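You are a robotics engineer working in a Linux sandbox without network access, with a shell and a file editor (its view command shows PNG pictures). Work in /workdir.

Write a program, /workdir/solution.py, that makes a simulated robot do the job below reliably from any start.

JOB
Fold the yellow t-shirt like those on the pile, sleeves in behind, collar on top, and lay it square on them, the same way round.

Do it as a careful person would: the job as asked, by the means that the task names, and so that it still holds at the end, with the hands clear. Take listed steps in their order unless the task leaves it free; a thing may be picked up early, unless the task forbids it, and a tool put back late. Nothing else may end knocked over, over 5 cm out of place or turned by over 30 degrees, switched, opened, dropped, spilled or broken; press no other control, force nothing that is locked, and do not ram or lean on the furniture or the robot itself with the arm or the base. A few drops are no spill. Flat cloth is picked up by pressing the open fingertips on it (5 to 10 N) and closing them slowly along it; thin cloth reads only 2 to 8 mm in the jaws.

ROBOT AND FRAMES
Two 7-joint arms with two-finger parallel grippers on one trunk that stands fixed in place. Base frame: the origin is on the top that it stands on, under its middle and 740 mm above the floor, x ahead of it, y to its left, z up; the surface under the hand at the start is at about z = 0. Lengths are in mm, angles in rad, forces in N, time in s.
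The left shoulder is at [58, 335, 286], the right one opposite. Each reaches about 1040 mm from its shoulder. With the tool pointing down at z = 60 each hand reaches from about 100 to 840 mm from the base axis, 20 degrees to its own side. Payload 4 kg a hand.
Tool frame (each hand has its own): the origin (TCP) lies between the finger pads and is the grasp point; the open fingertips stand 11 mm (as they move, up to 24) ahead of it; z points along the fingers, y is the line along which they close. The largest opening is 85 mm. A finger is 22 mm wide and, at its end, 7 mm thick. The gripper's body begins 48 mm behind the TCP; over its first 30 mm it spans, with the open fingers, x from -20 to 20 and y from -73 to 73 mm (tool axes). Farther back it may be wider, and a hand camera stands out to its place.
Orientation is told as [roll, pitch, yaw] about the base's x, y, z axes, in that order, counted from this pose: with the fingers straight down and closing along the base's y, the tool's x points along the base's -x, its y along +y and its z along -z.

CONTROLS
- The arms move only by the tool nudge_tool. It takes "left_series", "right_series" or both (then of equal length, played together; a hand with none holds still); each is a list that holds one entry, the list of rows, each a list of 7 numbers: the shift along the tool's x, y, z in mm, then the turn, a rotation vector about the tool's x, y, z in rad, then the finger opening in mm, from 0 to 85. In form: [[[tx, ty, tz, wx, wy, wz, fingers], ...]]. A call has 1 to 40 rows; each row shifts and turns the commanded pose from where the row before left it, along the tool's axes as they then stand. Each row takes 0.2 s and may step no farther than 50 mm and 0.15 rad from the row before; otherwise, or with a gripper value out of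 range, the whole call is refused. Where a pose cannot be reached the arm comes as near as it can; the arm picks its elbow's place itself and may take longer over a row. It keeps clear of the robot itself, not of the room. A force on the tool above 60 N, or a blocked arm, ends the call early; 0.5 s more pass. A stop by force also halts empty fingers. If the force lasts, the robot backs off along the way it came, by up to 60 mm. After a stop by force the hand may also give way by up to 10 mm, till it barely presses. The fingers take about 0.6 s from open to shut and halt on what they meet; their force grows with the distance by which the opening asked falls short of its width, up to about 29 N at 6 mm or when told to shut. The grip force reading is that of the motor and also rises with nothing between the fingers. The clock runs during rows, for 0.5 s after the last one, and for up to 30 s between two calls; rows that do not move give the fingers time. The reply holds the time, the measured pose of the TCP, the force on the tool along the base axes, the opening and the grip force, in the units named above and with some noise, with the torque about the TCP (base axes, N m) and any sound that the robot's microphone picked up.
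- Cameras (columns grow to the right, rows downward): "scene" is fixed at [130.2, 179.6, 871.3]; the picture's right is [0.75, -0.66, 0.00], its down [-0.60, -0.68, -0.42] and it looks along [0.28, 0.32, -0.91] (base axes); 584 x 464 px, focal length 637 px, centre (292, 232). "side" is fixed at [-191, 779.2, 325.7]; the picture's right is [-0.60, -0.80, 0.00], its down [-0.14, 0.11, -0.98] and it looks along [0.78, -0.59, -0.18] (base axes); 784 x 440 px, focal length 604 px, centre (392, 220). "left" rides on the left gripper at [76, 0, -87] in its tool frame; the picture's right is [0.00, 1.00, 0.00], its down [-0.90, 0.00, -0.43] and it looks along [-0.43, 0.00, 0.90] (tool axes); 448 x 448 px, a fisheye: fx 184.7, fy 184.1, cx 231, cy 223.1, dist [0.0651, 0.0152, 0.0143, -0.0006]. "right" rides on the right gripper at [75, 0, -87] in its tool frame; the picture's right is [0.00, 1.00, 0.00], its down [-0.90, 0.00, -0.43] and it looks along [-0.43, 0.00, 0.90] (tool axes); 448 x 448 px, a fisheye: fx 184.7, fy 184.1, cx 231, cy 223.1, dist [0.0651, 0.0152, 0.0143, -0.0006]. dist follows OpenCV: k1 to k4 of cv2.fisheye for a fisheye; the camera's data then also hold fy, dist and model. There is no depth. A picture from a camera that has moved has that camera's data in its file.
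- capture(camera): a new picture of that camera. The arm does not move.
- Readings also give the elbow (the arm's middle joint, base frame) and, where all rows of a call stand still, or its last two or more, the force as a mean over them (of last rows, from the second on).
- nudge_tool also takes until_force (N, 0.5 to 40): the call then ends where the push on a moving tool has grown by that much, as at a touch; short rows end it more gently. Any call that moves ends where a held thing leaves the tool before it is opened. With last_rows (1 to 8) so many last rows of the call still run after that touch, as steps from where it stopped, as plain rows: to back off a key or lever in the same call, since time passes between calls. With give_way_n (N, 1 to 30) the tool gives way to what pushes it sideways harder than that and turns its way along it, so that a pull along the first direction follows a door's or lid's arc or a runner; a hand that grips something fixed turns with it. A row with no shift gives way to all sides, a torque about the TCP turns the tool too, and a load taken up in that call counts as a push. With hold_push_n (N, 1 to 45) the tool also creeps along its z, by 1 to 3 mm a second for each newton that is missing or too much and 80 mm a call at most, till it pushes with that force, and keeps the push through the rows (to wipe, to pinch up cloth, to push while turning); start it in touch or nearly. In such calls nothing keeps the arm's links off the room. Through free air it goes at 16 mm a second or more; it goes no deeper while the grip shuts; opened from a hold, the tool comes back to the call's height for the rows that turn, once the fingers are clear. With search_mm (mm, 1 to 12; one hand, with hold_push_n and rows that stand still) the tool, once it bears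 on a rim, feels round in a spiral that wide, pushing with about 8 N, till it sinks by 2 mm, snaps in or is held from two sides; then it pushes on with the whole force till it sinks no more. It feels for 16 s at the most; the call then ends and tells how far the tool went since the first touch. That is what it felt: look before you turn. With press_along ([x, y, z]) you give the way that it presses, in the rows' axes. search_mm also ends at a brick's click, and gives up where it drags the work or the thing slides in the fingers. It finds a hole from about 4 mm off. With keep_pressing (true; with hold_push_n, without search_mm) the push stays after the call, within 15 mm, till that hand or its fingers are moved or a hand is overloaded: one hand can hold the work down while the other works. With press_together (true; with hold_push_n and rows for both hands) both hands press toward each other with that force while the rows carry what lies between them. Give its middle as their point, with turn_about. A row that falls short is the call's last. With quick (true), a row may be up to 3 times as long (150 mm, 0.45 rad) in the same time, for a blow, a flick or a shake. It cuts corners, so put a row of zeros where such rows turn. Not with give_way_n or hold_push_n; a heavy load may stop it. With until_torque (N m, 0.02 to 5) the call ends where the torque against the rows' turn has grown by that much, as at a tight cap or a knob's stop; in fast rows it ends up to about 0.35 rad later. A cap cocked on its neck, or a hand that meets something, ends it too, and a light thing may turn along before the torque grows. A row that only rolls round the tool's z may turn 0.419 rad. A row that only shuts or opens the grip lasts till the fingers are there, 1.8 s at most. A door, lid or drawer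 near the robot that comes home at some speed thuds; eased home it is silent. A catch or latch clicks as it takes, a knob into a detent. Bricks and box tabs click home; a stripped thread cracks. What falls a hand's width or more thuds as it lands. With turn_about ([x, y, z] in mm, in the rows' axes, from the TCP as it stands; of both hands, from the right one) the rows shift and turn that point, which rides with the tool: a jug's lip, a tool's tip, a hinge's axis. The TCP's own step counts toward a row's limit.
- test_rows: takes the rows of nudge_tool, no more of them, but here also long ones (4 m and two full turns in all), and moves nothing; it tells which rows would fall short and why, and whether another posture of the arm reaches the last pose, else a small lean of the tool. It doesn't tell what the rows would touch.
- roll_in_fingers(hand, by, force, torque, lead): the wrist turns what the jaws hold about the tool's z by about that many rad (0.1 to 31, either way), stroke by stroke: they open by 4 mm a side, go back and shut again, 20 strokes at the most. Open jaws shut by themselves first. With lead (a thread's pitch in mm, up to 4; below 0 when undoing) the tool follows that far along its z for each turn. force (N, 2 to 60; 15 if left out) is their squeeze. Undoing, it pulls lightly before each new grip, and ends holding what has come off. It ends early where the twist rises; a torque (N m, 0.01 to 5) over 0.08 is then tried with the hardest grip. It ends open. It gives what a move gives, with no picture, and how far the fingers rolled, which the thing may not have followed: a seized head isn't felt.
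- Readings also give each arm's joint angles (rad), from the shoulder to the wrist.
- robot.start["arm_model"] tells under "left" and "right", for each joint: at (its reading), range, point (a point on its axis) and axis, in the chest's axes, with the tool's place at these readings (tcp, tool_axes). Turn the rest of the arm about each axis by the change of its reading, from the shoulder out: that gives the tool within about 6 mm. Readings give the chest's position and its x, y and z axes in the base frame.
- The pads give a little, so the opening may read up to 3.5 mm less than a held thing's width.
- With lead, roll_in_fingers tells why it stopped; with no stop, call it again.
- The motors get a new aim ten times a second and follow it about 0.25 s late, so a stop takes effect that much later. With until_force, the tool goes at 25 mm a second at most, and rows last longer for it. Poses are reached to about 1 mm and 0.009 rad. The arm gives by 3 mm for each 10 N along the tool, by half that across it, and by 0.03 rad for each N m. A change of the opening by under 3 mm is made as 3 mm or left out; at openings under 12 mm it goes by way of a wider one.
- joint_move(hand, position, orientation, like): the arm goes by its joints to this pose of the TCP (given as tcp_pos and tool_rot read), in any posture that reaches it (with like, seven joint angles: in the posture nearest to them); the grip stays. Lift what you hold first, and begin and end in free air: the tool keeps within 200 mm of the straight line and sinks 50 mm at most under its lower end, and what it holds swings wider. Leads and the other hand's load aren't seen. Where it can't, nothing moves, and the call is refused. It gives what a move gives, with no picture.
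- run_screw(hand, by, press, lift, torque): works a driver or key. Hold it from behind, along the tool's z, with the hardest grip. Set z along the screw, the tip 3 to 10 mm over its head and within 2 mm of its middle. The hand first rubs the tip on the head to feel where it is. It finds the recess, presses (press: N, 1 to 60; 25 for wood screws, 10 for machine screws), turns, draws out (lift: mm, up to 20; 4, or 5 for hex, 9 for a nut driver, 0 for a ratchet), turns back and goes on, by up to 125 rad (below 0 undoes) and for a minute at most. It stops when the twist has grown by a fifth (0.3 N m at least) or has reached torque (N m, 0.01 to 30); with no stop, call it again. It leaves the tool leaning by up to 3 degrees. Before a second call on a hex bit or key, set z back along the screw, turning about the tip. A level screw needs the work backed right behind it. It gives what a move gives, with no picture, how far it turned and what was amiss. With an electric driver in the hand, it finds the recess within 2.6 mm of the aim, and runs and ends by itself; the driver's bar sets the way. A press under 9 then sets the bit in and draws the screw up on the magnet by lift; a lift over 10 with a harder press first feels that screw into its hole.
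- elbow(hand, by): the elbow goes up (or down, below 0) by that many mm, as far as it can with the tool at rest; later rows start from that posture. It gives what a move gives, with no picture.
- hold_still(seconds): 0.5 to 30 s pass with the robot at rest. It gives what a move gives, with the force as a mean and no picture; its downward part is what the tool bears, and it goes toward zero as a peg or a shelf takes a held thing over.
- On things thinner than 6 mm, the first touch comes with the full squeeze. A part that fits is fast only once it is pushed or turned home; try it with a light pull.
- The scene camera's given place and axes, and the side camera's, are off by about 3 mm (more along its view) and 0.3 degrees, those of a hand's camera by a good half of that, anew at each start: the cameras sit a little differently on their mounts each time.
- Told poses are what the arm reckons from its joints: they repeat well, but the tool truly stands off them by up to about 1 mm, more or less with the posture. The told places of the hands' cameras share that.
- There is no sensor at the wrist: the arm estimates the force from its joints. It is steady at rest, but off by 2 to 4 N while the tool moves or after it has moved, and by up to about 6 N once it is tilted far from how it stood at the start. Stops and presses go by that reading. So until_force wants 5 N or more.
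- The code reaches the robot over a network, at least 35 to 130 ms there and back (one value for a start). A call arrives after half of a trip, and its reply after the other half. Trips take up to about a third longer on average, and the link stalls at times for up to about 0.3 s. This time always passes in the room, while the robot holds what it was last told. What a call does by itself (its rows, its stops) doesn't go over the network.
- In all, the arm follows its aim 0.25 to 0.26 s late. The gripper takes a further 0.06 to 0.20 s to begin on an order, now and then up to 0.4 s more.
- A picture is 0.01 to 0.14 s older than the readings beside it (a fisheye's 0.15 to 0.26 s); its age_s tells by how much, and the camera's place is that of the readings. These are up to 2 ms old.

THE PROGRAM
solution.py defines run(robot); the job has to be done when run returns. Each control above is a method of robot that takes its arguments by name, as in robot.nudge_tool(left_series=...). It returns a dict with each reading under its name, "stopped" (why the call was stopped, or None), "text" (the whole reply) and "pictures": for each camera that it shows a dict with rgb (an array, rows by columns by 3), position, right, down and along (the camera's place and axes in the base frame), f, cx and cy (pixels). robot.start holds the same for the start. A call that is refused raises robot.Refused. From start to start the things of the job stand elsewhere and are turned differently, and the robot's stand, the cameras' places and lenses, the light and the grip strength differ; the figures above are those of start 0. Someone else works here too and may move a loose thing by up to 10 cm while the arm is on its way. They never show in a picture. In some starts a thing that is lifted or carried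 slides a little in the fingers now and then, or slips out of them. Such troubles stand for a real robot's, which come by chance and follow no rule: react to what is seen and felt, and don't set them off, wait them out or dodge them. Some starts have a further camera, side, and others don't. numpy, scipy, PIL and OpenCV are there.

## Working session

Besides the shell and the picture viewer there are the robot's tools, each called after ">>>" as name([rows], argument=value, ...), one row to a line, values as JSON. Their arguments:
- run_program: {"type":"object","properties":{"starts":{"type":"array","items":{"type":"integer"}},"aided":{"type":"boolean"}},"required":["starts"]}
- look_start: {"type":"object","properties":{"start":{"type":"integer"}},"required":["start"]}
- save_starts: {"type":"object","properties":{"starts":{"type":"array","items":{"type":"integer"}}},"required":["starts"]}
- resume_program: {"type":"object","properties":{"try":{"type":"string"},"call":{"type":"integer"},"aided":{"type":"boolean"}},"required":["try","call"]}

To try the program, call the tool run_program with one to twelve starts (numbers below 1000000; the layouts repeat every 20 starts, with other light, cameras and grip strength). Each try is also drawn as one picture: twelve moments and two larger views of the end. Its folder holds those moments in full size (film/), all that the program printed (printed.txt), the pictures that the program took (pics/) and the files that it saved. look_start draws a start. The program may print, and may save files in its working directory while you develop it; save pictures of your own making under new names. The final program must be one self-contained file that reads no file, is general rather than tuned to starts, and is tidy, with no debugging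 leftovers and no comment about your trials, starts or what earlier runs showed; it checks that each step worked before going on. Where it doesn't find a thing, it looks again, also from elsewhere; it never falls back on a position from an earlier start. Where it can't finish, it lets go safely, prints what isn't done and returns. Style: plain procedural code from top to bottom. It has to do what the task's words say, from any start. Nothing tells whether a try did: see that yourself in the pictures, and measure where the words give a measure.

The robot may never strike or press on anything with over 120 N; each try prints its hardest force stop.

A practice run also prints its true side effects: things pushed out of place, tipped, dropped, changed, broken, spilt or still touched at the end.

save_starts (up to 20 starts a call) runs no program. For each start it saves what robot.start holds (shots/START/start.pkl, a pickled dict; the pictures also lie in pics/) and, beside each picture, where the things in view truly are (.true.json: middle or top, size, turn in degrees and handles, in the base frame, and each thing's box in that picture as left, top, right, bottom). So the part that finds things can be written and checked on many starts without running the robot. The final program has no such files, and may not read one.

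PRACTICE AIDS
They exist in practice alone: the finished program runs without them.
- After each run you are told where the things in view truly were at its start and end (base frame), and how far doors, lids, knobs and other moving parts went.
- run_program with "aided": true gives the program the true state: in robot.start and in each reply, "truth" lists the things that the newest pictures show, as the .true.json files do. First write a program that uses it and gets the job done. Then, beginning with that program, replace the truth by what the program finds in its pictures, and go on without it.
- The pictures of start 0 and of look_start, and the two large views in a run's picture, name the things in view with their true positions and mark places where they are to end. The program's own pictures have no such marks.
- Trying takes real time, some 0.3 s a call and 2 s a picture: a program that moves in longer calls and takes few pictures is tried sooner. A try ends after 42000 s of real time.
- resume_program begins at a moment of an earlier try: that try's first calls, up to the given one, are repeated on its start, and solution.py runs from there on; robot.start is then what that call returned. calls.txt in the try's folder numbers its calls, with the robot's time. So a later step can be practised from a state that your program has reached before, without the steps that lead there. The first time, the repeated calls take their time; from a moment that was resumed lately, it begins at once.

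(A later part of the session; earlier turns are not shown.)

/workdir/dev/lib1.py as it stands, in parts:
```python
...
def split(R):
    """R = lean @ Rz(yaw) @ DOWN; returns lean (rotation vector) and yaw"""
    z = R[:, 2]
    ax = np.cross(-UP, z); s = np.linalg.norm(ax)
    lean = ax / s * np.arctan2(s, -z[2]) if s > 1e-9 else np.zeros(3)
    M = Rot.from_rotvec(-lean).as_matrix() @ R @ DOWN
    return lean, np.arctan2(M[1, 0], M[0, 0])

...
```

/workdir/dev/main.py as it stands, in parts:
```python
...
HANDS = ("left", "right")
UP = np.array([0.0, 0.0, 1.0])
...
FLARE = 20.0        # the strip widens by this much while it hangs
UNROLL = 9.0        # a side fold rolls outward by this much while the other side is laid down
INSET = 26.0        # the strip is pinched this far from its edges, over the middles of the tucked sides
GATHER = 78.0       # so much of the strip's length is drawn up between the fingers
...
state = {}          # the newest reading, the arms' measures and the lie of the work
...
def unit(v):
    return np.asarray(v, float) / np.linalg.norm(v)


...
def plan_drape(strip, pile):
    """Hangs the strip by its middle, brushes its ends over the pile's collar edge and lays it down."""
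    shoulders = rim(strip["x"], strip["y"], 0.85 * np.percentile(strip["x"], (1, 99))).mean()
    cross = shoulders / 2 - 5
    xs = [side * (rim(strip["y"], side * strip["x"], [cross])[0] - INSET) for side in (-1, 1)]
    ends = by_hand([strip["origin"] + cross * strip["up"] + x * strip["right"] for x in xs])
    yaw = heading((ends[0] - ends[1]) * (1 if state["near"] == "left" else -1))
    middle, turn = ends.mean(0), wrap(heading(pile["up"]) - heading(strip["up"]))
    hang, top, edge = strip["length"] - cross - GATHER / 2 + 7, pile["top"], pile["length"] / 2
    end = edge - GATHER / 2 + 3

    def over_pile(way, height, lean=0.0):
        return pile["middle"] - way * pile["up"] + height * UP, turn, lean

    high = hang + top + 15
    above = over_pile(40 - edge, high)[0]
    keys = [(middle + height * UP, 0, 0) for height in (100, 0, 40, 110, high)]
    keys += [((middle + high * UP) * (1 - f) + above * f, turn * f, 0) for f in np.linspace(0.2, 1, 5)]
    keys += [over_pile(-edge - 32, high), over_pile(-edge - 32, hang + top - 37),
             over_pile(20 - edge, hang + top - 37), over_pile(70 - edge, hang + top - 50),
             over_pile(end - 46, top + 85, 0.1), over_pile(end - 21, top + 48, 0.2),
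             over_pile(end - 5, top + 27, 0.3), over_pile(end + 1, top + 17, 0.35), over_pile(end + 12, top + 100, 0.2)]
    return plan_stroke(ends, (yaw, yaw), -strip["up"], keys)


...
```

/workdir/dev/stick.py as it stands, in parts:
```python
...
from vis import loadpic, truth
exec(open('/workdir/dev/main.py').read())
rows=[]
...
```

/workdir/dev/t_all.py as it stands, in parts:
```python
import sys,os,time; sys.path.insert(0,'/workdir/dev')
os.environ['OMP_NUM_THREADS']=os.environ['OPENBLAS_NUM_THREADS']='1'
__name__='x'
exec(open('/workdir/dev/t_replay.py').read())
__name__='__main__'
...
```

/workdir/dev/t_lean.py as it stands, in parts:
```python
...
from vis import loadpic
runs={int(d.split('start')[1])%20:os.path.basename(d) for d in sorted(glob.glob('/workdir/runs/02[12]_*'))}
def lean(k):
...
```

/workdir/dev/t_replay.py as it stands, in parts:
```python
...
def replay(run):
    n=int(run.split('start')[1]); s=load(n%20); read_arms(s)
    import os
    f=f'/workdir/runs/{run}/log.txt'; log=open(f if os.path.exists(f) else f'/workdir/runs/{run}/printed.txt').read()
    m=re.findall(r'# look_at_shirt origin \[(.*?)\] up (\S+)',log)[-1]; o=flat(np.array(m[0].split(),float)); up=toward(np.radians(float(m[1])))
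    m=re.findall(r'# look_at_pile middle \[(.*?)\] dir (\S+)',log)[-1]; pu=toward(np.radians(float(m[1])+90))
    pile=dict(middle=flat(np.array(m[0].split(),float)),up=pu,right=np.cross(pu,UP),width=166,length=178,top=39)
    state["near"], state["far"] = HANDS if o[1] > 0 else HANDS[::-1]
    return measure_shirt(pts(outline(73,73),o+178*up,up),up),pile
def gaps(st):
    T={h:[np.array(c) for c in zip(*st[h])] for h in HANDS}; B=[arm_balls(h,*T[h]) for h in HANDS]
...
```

```bash
cd /workdir; python - <<'E'
s=open('dev/main.py').read()
old='''UNROLL = 9.0 '''
new='''BULGE = 3.0         # the far side, tucked last, opens more than the near one and shifts the middle by this much
UNROLL = 9.0 '''
assert s.count(old)==1; s=s.replace(old,new)
old='''    end = edge - GATHER / 2 + 3

    def over_pile(way, height, lean=0.0):
        return pile["middle"] - way * pile["up"] + height * UP, turn, lean
'''
new='''    end = edge - GATHER / 2 + 3
    aim = pile["middle"] - BULGE * np.sign(strip["right"] @ state["along"]) * pile["right"]

    def over_pile(way, height, lean=0.0):
        return aim - way * pile["up"] + height * UP, turn, lean
'''
assert old in s; s=s.replace(old,new)
open('dev/main.py','w').write(s)
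t=open('dev/t_replay.py').read()
t=t.replace('''HANDS if o[1] > 0 else HANDS[::-1]
''','''HANDS if o[1] > 0 else HANDS[::-1]
    state["along"]=unit((1,np.sign(o[1]),0))
''')
open('dev/t_replay.py','w').write(t)
E
diff dev/main.py dev/old/main_025.py; awk 'length>120' dev/main.py
cat > /tmp/chk.py <<'E'
import sys; sys.path.insert(0,'/workdir/dev')
__name__='x'
exec(open('/workdir/dev/t_replay.py').read())
import glob,os
for d in sorted(glob.glob('/workdir/runs/02[12]_*')):
    strip,pile=replay(os.path.basename(d)); print(int(d.split('start')[1])%20, round(strip['right']@state['along'],2), end='; ')
E
python /tmp/chk.py; echo; python dev/t_all.py | cut -c1-220
```

```text
33d32
< BULGE = 3.0         # the far side, tucked last, opens more than the near one and shifts the middle by this much
598d596
<     aim = pile["middle"] - BULGE * np.sign(strip["right"] @ state["along"]) * pile["right"]
601c599
<         return aim - way * pile["up"] + height * UP, turn, lean
---
>         return pile["middle"] - way * pile["up"] + height * UP, turn, lean
10 -0.96; 11 -0.97; 13 -0.96; 14 -0.97; 15 -0.96; 17 -0.97; 18 -0.98; 0 -0.97; 4 -0.94; 9 -0.99; 11 -0.97; 14 -0.99; 1 -0.96; 2 -0.97; 3 -0.99; 5 -0.93; 6 -0.96; 7 -0.98; 8 -0.98; 12 -0.96; 16 -0.95; 19 -0.98; 11 -0.97; 14 -0.97; 
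 0  7.1s hands  10 arms  44 | pinch 0.42 hang fw -0.16 sd 0.42 end fw -0.22 sd 0.52 reach  19 post 240 dl 0.12 db 0.12 | pinch 0.17 hang fw -0.09 sd 0.17 end fw -0.04 sd 0.16 reach  83 post  20 dl 0.17 db 0.16
 1 11.0s hands  10 arms  68 | pinch 0.27 hang fw -0.20 sd 0.25 end fw -0.38 sd 0.18 reach  19 post 171 dl 0.11 db 0.15 | pinch 0.31 hang fw -0.05 sd 0.29 end fw  0.03 sd 0.23 reach 110 post  19 dl 0.13 db 0.25
 2  6.0s hands  10 arms  84 | pinch 0.27 hang fw -0.17 sd 0.26 end fw -0.38 sd 0.17 reach  19 post 164 dl 0.09 db 0.16 | pinch 0.31 hang fw -0.06 sd 0.30 end fw  0.06 sd 0.23 reach 115 post  19 dl 0.13 db 0.24
 3  6.5s hands  10 arms  87 | pinch 0.28 hang fw  0.04 sd 0.27 end fw  0.39 sd 0.28 reach  20 post 213 dl 0.15 db 0.16 | pinch 0.30 hang fw -0.03 sd 0.30 end fw  0.31 sd 0.30 reach 112 post  67 dl 0.15 db 0.22
 4 12.3s hands  10 arms  47 | pinch 0.38 hang fw -0.02 sd 0.39 end fw  0.37 sd 0.39 reach  22 post 205 dl 0.15 db 0.18 | pinch 0.21 hang fw  0.08 sd 0.19 end fw  0.29 sd 0.19 reach  20 post  20 dl 0.15 db 0.13
 5  7.6s hands  10 arms  45 | pinch 0.29 hang fw  0.01 sd 0.29 end fw  0.32 sd 0.30 reach  20 post 237 dl 0.15 db 0.18 | pinch 0.29 hang fw -0.05 sd 0.29 end fw  0.18 sd 0.28 reach  71 post  27 dl 0.14 db 0.10
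 6  6.0s hands  10 arms  61 | pinch 0.27 hang fw  0.00 sd 0.27 end fw  0.36 sd 0.28 reach  32 post 147 dl 0.15 db 0.26 | pinch 0.31 hang fw -0.01 sd 0.31 end fw  0.34 sd 0.31 reach  43 post  68 dl 0.15 db 0.30
 7  8.0s hands  10 arms  66 | pinch 0.42 hang fw -0.18 sd 0.41 end fw -0.26 sd 0.42 reach  19 post 164 dl 0.12 db 0.17 | pinch 0.16 hang fw -0.04 sd 0.15 end fw  0.06 sd 0.04 reach  93 post  19 dl 0.13 db 0.21
 8  9.6s hands  10 arms  44 | pinch 0.34 hang fw -0.01 sd 0.34 end fw  0.28 sd 0.41 reach  19 post 224 dl 0.14 db 0.19 | pinch 0.24 hang fw -0.09 sd 0.24 end fw -0.02 sd 0.25 reach 111 post  20 dl 0.14 db 0.12
 9  8.4s hands  10 arms  70 | pinch 0.42 hang fw -0.20 sd 0.40 end fw -0.35 sd 0.42 reach  19 post 186 dl 0.11 db 0.14 | pinch 0.17 hang fw -0.05 sd 0.15 end fw  0.06 sd 0.05 reach  90 post  19 dl 0.13 db 0.20
10  7.3s hands  10 arms  47 | pinch 0.43 hang fw -0.16 sd 0.42 end fw -0.31 sd 0.48 reach  19 post 168 dl 0.11 db 0.20 | pinch 0.16 hang fw -0.07 sd 0.15 end fw -0.01 sd 0.00 reach  68 post  19 dl 0.13 db 0.17
11 14.1s hands  10 arms  55 | pinch 0.43 hang fw -0.00 sd 0.45 end fw  0.31 sd 0.45 reach  67 post 115 dl 0.14 db 0.25 | pinch 0.16 hang fw  0.07 sd 0.13 end fw  0.50 sd 0.08 reach  18 post  51 dl 0.16 db 0.34
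12  9.6s hands  10 arms  45 | pinch 0.36 hang fw -0.02 sd 0.36 end fw  0.25 sd 0.39 reach  19 post 212 dl 0.14 db 0.18 | pinch 0.23 hang fw -0.04 sd 0.23 end fw  0.20 sd 0.20 reach  93 post  20 dl 0.14 db 0.13
13 11.9s hands  10 arms  50 | pinch 0.37 hang fw  0.06 sd 0.36 end fw  0.44 sd 0.36 reach 105 post 173 dl 0.15 db 0.20 | pinch 0.21 hang fw -0.08 sd 0.20 end fw  0.23 sd 0.15 reach  20 post  46 dl 0.15 db 0.24
14  7.4s hands  10 arms  81 | pinch 0.31 hang fw -0.03 sd 0.30 end fw  0.30 sd 0.28 reach 111 post  67 dl 0.15 db 0.30 | pinch 0.27 hang fw  0.08 sd 0.28 end fw -0.58 sd 0.17 reach  18 post  18 dl 0.18 db 0.52
15  9.4s hands  10 arms  61 | pinch 0.31 hang fw -0.00 sd 0.31 end fw  0.35 sd 0.32 reach  33 post 167 dl 0.15 db 0.23 | pinch 0.28 hang fw  0.00 sd 0.28 end fw  0.36 sd 0.28 reach  20 post  26 dl 0.15 db 0.25
16  9.4s hands  10 arms  52 | pinch 0.26 hang fw -0.21 sd 0.25 end fw -0.41 sd 0.16 reach  19 post 160 dl 0.11 db 0.18 | pinch 0.31 hang fw -0.06 sd 0.30 end fw -0.01 sd 0.21 reach  96 post  19 dl 0.13 db 0.26
17  9.3s hands  10 arms  79 | pinch 0.13 hang fw -0.17 sd 0.11 end fw -0.15 sd 0.01 reach  19 post 124 dl 0.12 db 0.18 | pinch 0.42 hang fw  0.01 sd 0.39 end fw  0.23 sd 0.36 reach  39 post  18 dl 0.14 db 0.23
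18  5.8s hands  10 arms  78 | pinch 0.29 hang fw  0.03 sd 0.29 end fw  0.39 sd 0.29 reach 107 post 237 dl 0.15 db 0.15 | pinch 0.29 hang fw -0.04 sd 0.28 end fw  0.25 sd 0.26 reach  20 post  40 dl 0.15 db 0.12
19  4.9s hands  10 arms  67 | pinch 0.38 hang fw -0.16 sd 0.36 end fw -0.25 sd 0.40 reach  19 post 234 dl 0.11 db 0.07 | pinch 0.21 hang fw -0.03 sd 0.20 end fw  0.22 sd 0.17 reach 101 post  20 dl 0.14 db 0.19
```

```bash
cd /workdir; cp dev/main.py solution.py; cp dev/main.py dev/old/main_026.py; md5sum solution.py
```

```text
91d0f013463930ee3c862893a9bcc1bc  solution.py
```

>>> run_program(starts=[503,504,505,506,508,511,512,513,515,518,514,501])

```text
start 503: the program ran to its end; ended at 196 s after 98 calls; force stops 0; side effects: none; picture: runs/026_start503/film.png
truly, at the start (base frame, mm): yellow t-shirt middle [495.0, -416.0, 2.0], its own corners (two of the hem, then the upper outer ends) [[717.0, -375.0, 2.0], [521.0, -191.0, 4.0], [282.0, -338.0, 3.0], [588.0, -623.0, 3.0]], the middle of its top edge [385.0, -534.0, 2.0], 100% lying open; folded blue t-shirt middle [269.0, -84.0, 30.0], turned 113.0 degrees; folded green t-shirt middle [261.0, -86.0, 10.0], turned 110.0 degrees
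truly, at the end (base frame, mm): yellow t-shirt middle [273.0, -73.0, 52.0], its own corners (two of the hem, then the upper outer ends) [[221.0, -126.0, 49.0], [199.0, -81.0, 46.0], [231.0, -125.0, 53.0], [221.0, -73.0, 55.0]], the middle of its top edge [191.0, -108.0, 42.0], 30% lying open; folded blue t-shirt middle [269.0, -84.0, 30.0], turned 113.0 degrees; folded green t-shirt middle [261.0, -86.0, 10.0], turned 110.0 degrees
The t-shirt lies folded on the pile; its edges are within 11 mm of the pile's.

start 504: the program ran to its end; ended at 181 s after 91 calls; force stops 0; side effects: none; picture: runs/026_start504/film.png
truly, at the start (base frame, mm): yellow t-shirt middle [447.0, -359.0, 2.0], its own corners (two of the hem, then the upper outer ends) [[673.0, -337.0, 2.0], [493.0, -137.0, 4.0], [242.0, -262.0, 3.0], [522.0, -573.0, 3.0]], the middle of its top edge [327.0, -466.0, 2.0], 100% lying open
truly, at the end (base frame, mm): yellow t-shirt middle [191.0, -68.0, 52.0], its own corners (two of the hem, then the upper outer ends) [[190.0, -156.0, 49.0], [136.0, -109.0, 50.0], [190.0, -127.0, 46.0], [144.0, -93.0, 54.0]], the middle of its top edge [142.0, -147.0, 42.0], 30% lying open; folded blue t-shirt middle [185.0, -73.0, 30.0], turned 144.0 degrees; folded green t-shirt middle [185.0, -86.0, 10.0], turned 141.0 degrees
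The t-shirt lies folded on the pile; its edges are within 10 mm of the pile's.

start 505: the program ran to its end; ended at 157 s after 90 calls; force stops 0; side effects: none; picture: runs/026_start505/film.png
truly, at the start (base frame, mm): yellow t-shirt middle [468.0, 392.0, 2.0], its own corners (two of the hem, then the upper outer ends) [[424.0, 614.0, 2.0], [243.0, 415.0, 4.0], [392.0, 179.0, 3.0], [674.0, 488.0, 3.0]], the middle of its top edge [587.0, 284.0, 2.0], 100% lying open; folded blue t-shirt middle [211.0, 119.0, 30.0], turned -168.0 degrees; folded green t-shirt middle [217.0, 114.0, 10.0], turned -171.0 degrees
truly, at the end (base frame, mm): yellow t-shirt middle [202.0, 128.0, 53.0], its own corners (two of the hem, then the upper outer ends) [[257.0, 64.0, 50.0], [169.0, 32.0, 46.0], [250.0, 106.0, 50.0], [177.0, 84.0, 54.0]], the middle of its top edge [219.0, 40.0, 43.0], 28% lying open; folded blue t-shirt middle [211.0, 119.0, 30.0], turned -168.0 degrees; folded green t-shirt middle [217.0, 114.0, 10.0], turned -171.0 degrees
The t-shirt lies folded on the pile; its edges are within 6 mm of the pile's.

start 506: the program ran to its end; ended at 146 s after 83 calls; force stops 0; side effects: none; picture: runs/026_start506/film.png
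truly, at the start (base frame, mm): yellow t-shirt middle [471.0, -297.0, 2.0], its own corners (two of the hem, then the upper outer ends) [[693.0, -253.0, 2.0], [493.0, -72.0, 4.0], [257.0, -222.0, 3.0], [567.0, -503.0, 3.0]], the middle of its top edge [363.0, -417.0, 2.0], 100% lying open; folded blue t-shirt middle [242.0, -6.0, 30.0], turned 112.0 degrees; folded green t-shirt middle [233.0, -9.0, 10.0], turned 110.0 degrees
truly, at the end (base frame, mm): yellow t-shirt middle [248.0, -1.0, 52.0], its own corners (two of the hem, then the upper outer ends) [[206.0, -83.0, 50.0], [163.0, 5.0, 51.0], [214.0, -42.0, 45.0], [199.0, 15.0, 57.0]], the middle of its top edge [163.0, -30.0, 42.0], 31% lying open; folded blue t-shirt middle [242.0, -6.0, 30.0], turned 112.0 degrees; folded green t-shirt middle [233.0, -9.0, 10.0], turned 110.0 degrees
The t-shirt lies folded on the pile; its edges are within 6 mm of the pile's.

start 508: the program ran to its end; ended at 161 s after 90 calls; force stops 0; side effects: none; picture: runs/026_start508/film.png
truly, at the start (base frame, mm): yellow t-shirt middle [480.0, 410.0, 2.0], its own corners (two of the hem, then the upper outer ends) [[472.0, 636.0, 2.0], [262.0, 469.0, 4.0], [371.0, 211.0, 3.0], [698.0, 472.0, 3.0]], the middle of its top edge [580.0, 284.0, 2.0], 100% lying open; folded blue t-shirt middle [178.0, 178.0, 30.0], turned -167.0 degrees; folded green t-shirt middle [184.0, 172.0, 10.0], turned -169.0 degrees
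truly, at the end (base frame, mm): yellow t-shirt middle [173.0, 182.0, 55.0], its own corners (two of the hem, then the upper outer ends) [[201.0, 124.0, 50.0], [148.0, 107.0, 46.0], [186.0, 143.0, 47.0], [146.0, 140.0, 54.0]], the middle of its top edge [198.0, 92.0, 41.0], 28% lying open; folded blue t-shirt middle [178.0, 178.0, 30.0], turned -167.0 degrees; folded green t-shirt middle [184.0, 172.0, 10.0], turned -169.0 degrees
The t-shirt lies folded on the pile; its edges are within 9 mm of the pile's.

start 511: the program ran to its end; ended at 170 s after 90 calls; force stops 0; side effects: none; picture: runs/026_start511/film.png
truly, at the start (base frame, mm): yellow t-shirt middle [372.0, -218.0, 2.0], its own corners (two of the hem, then the upper outer ends) [[588.0, -149.0, 2.0], [369.0, 8.0, 4.0], [151.0, -167.0, 3.0], [490.0, -412.0, 3.0]], the middle of its top edge [278.0, -349.0, 2.0], 100% lying open
truly, at the end (base frame, mm): yellow t-shirt middle [206.0, 98.0, 52.0], its own corners (two of the hem, then the upper outer ends) [[172.0, 27.0, 51.0], [127.0, 80.0, 49.0], [159.0, 76.0, 50.0], [156.0, 90.0, 59.0]], the middle of its top edge [140.0, 40.0, 42.0], 29% lying open; folded blue t-shirt middle [199.0, 93.0, 30.0], turned 129.0 degrees; folded green t-shirt middle [191.0, 90.0, 10.0], turned 126.0 degrees
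The t-shirt lies folded on the pile; its edges are within 7 mm of the pile's.

start 512: the program ran to its end; ended at 164 s after 89 calls; force stops 0; side effects: none; picture: runs/026_start512/film.png
truly, at the start (base frame, mm): yellow t-shirt middle [405.0, 433.0, 2.0], its own corners (two of the hem, then the upper outer ends) [[412.0, 659.0, 2.0], [191.0, 505.0, 4.0], [283.0, 241.0, 3.0], [627.0, 480.0, 3.0]], the middle of its top edge [497.0, 300.0, 2.0], 100% lying open; folded blue t-shirt middle [180.0, 107.0, 30.0], turned -166.0 degrees; folded green t-shirt middle [185.0, 101.0, 10.0], turned -169.0 degrees
truly, at the end (base frame, mm): yellow t-shirt middle [176.0, 113.0, 54.0], its own corners (two of the hem, then the upper outer ends) [[237.0, 69.0, 47.0], [162.0, 30.0, 47.0], [212.0, 77.0, 46.0], [148.0, 64.0, 56.0]], the middle of its top edge [191.0, 21.0, 42.0], 28% lying open; folded blue t-shirt middle [180.0, 107.0, 30.0], turned -166.0 degrees; folded green t-shirt middle [185.0, 101.0, 10.0], turned -169.0 degrees
The t-shirt lies folded on the pile; its edges are within 6 mm of the pile's.

start 513: the program ran to its end; ended at 171 s after 89 calls; force stops 0; side effects: none; picture: runs/026_start513/film.png
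truly, at the start (base frame, mm): yellow t-shirt middle [457.0, -274.0, 2.0], its own corners (two of the hem, then the upper outer ends) [[682.0, -251.0, 2.0], [501.0, -52.0, 4.0], [252.0, -178.0, 3.0], [533.0, -487.0, 3.0]], the middle of its top edge [338.0, -382.0, 2.0], 100% lying open; folded blue t-shirt middle [250.0, 57.0, 30.0], turned 132.0 degrees; folded green t-shirt middle [244.0, 51.0, 10.0], turned 130.0 degrees
truly, at the end (base frame, mm): yellow t-shirt middle [253.0, 62.0, 53.0], its own corners (two of the hem, then the upper outer ends) [[219.0, -3.0, 51.0], [190.0, 35.0, 49.0], [226.0, -2.0, 54.0], [197.0, 59.0, 55.0]], the middle of its top edge [188.0, 0.0, 42.0], 28% lying open; folded blue t-shirt middle [250.0, 57.0, 30.0], turned 132.0 degrees; folded green t-shirt middle [244.0, 51.0, 10.0], turned 130.0 degrees
The t-shirt lies folded on the pile; its edges are within 5 mm of the pile's.

start 515: the program ran to its end; ended at 146 s after 83 calls; force stops 0; side effects: none; picture: runs/026_start515/film.png
truly, at the start (base frame, mm): yellow t-shirt middle [457.0, -314.0, 2.0], its own corners (two of the hem, then the upper outer ends) [[679.0, -270.0, 2.0], [480.0, -89.0, 4.0], [244.0, -238.0, 3.0], [553.0, -519.0, 3.0]], the middle of its top edge [349.0, -433.0, 2.0], 100% lying open; folded blue t-shirt middle [224.0, -10.0, 30.0], turned 126.0 degrees; folded green t-shirt middle [215.0, -12.0, 10.0], turned 123.0 degrees
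truly, at the end (base frame, mm): yellow t-shirt middle [235.0, -6.0, 54.0], its own corners (two of the hem, then the upper outer ends) [[199.0, -85.0, 49.0], [153.0, -20.0, 47.0], [244.0, -68.0, 55.0], [189.0, 8.0, 56.0]], the middle of its top edge [167.0, -66.0, 42.0], 27% lying open; folded blue t-shirt middle [224.0, -10.0, 30.0], turned 126.0 degrees; folded green t-shirt middle [215.0, -12.0, 10.0], turned 123.0 degrees
The t-shirt lies folded on the pile; its edges are within 9 mm of the pile's.

start 518: the program ran to its end; ended at 163 s after 88 calls; force stops 0; side effects: none; picture: runs/026_start518/film.png
truly, at the start (base frame, mm): yellow t-shirt middle [555.0, -351.0, 2.0], its own corners (two of the hem, then the upper outer ends) [[780.0, -320.0, 2.0], [592.0, -128.0, 4.0], [347.0, -263.0, 3.0], [639.0, -562.0, 3.0]], the middle of its top edge [440.0, -463.0, 2.0], 100% lying open; folded blue t-shirt middle [249.0, -65.0, 30.0], turned 157.0 degrees; folded green t-shirt middle [253.0, -78.0, 10.0], turned 154.0 degrees
truly, at the end (base frame, mm): yellow t-shirt middle [258.0, -66.0, 52.0], its own corners (two of the hem, then the upper outer ends) [[263.0, -140.0, 49.0], [197.0, -111.0, 54.0], [228.0, -109.0, 46.0], [223.0, -117.0, 48.0]], the middle of its top edge [230.0, -151.0, 42.0], 30% lying open; folded blue t-shirt middle [249.0, -65.0, 30.0], turned 157.0 degrees; folded green t-shirt middle [253.0, -78.0, 10.0], turned 154.0 degrees
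The t-shirt lies folded on the pile; its edges are within 20 mm of the pile's.

start 514: the program ran to its end; ended at 169 s after 89 calls; force stops 0; side effects: none; picture: runs/026_start514/film.png
truly, at the start (base frame, mm): yellow t-shirt middle [303.0, -176.0, 2.0], its own corners (two of the hem, then the upper outer ends) [[529.0, -178.0, 2.0], [371.0, 40.0, 4.0], [109.0, -58.0, 3.0], [354.0, -397.0, 3.0]], the middle of its top edge [172.0, -270.0, 2.0], 100% lying open
truly, at the end (base frame, mm): yellow t-shirt middle [109.0, 151.0, 53.0], its own corners (two of the hem, then the upper outer ends) [[113.0, 72.0, 49.0], [54.0, 114.0, 47.0], [102.0, 93.0, 47.0], [55.0, 147.0, 60.0]], the middle of its top edge [49.0, 77.0, 39.0], 30% lying open; folded blue t-shirt middle [111.0, 145.0, 30.0], turned 143.0 degrees; folded green t-shirt middle [111.0, 132.0, 10.0], turned 141.0 degrees
The t-shirt lies folded on the pile; its edges are within 10 mm of the pile's.

start 501: the program ran to its end; ended at 164 s after 88 calls; force stops 0; side effects: none; picture: runs/026_start501/film.png
truly, at the start (base frame, mm): yellow t-shirt middle [390.0, 419.0, 2.0], its own corners (two of the hem, then the upper outer ends) [[319.0, 634.0, 2.0], [164.0, 414.0, 4.0], [342.0, 198.0, 3.0], [582.0, 540.0, 3.0]], the middle of its top edge [522.0, 327.0, 2.0], 100% lying open; folded blue t-shirt middle [155.0, 129.0, 30.0], turned -116.0 degrees; folded green t-shirt middle [168.0, 133.0, 10.0], turned -119.0 degrees
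truly, at the end (base frame, mm): yellow t-shirt middle [146.0, 129.0, 53.0], its own corners (two of the hem, then the upper outer ends) [[224.0, 133.0, 50.0], [197.0, 70.0, 54.0], [192.0, 114.0, 46.0], [159.0, 81.0, 62.0]], the middle of its top edge [224.0, 85.0, 42.0], 29% lying open; folded blue t-shirt middle [155.0, 129.0, 30.0], turned -116.0 degrees; folded green t-shirt middle [168.0, 133.0, 10.0], turned -119.0 degrees
The t-shirt lies folded on the pile; its edges are within 6 mm of the pile's.
```

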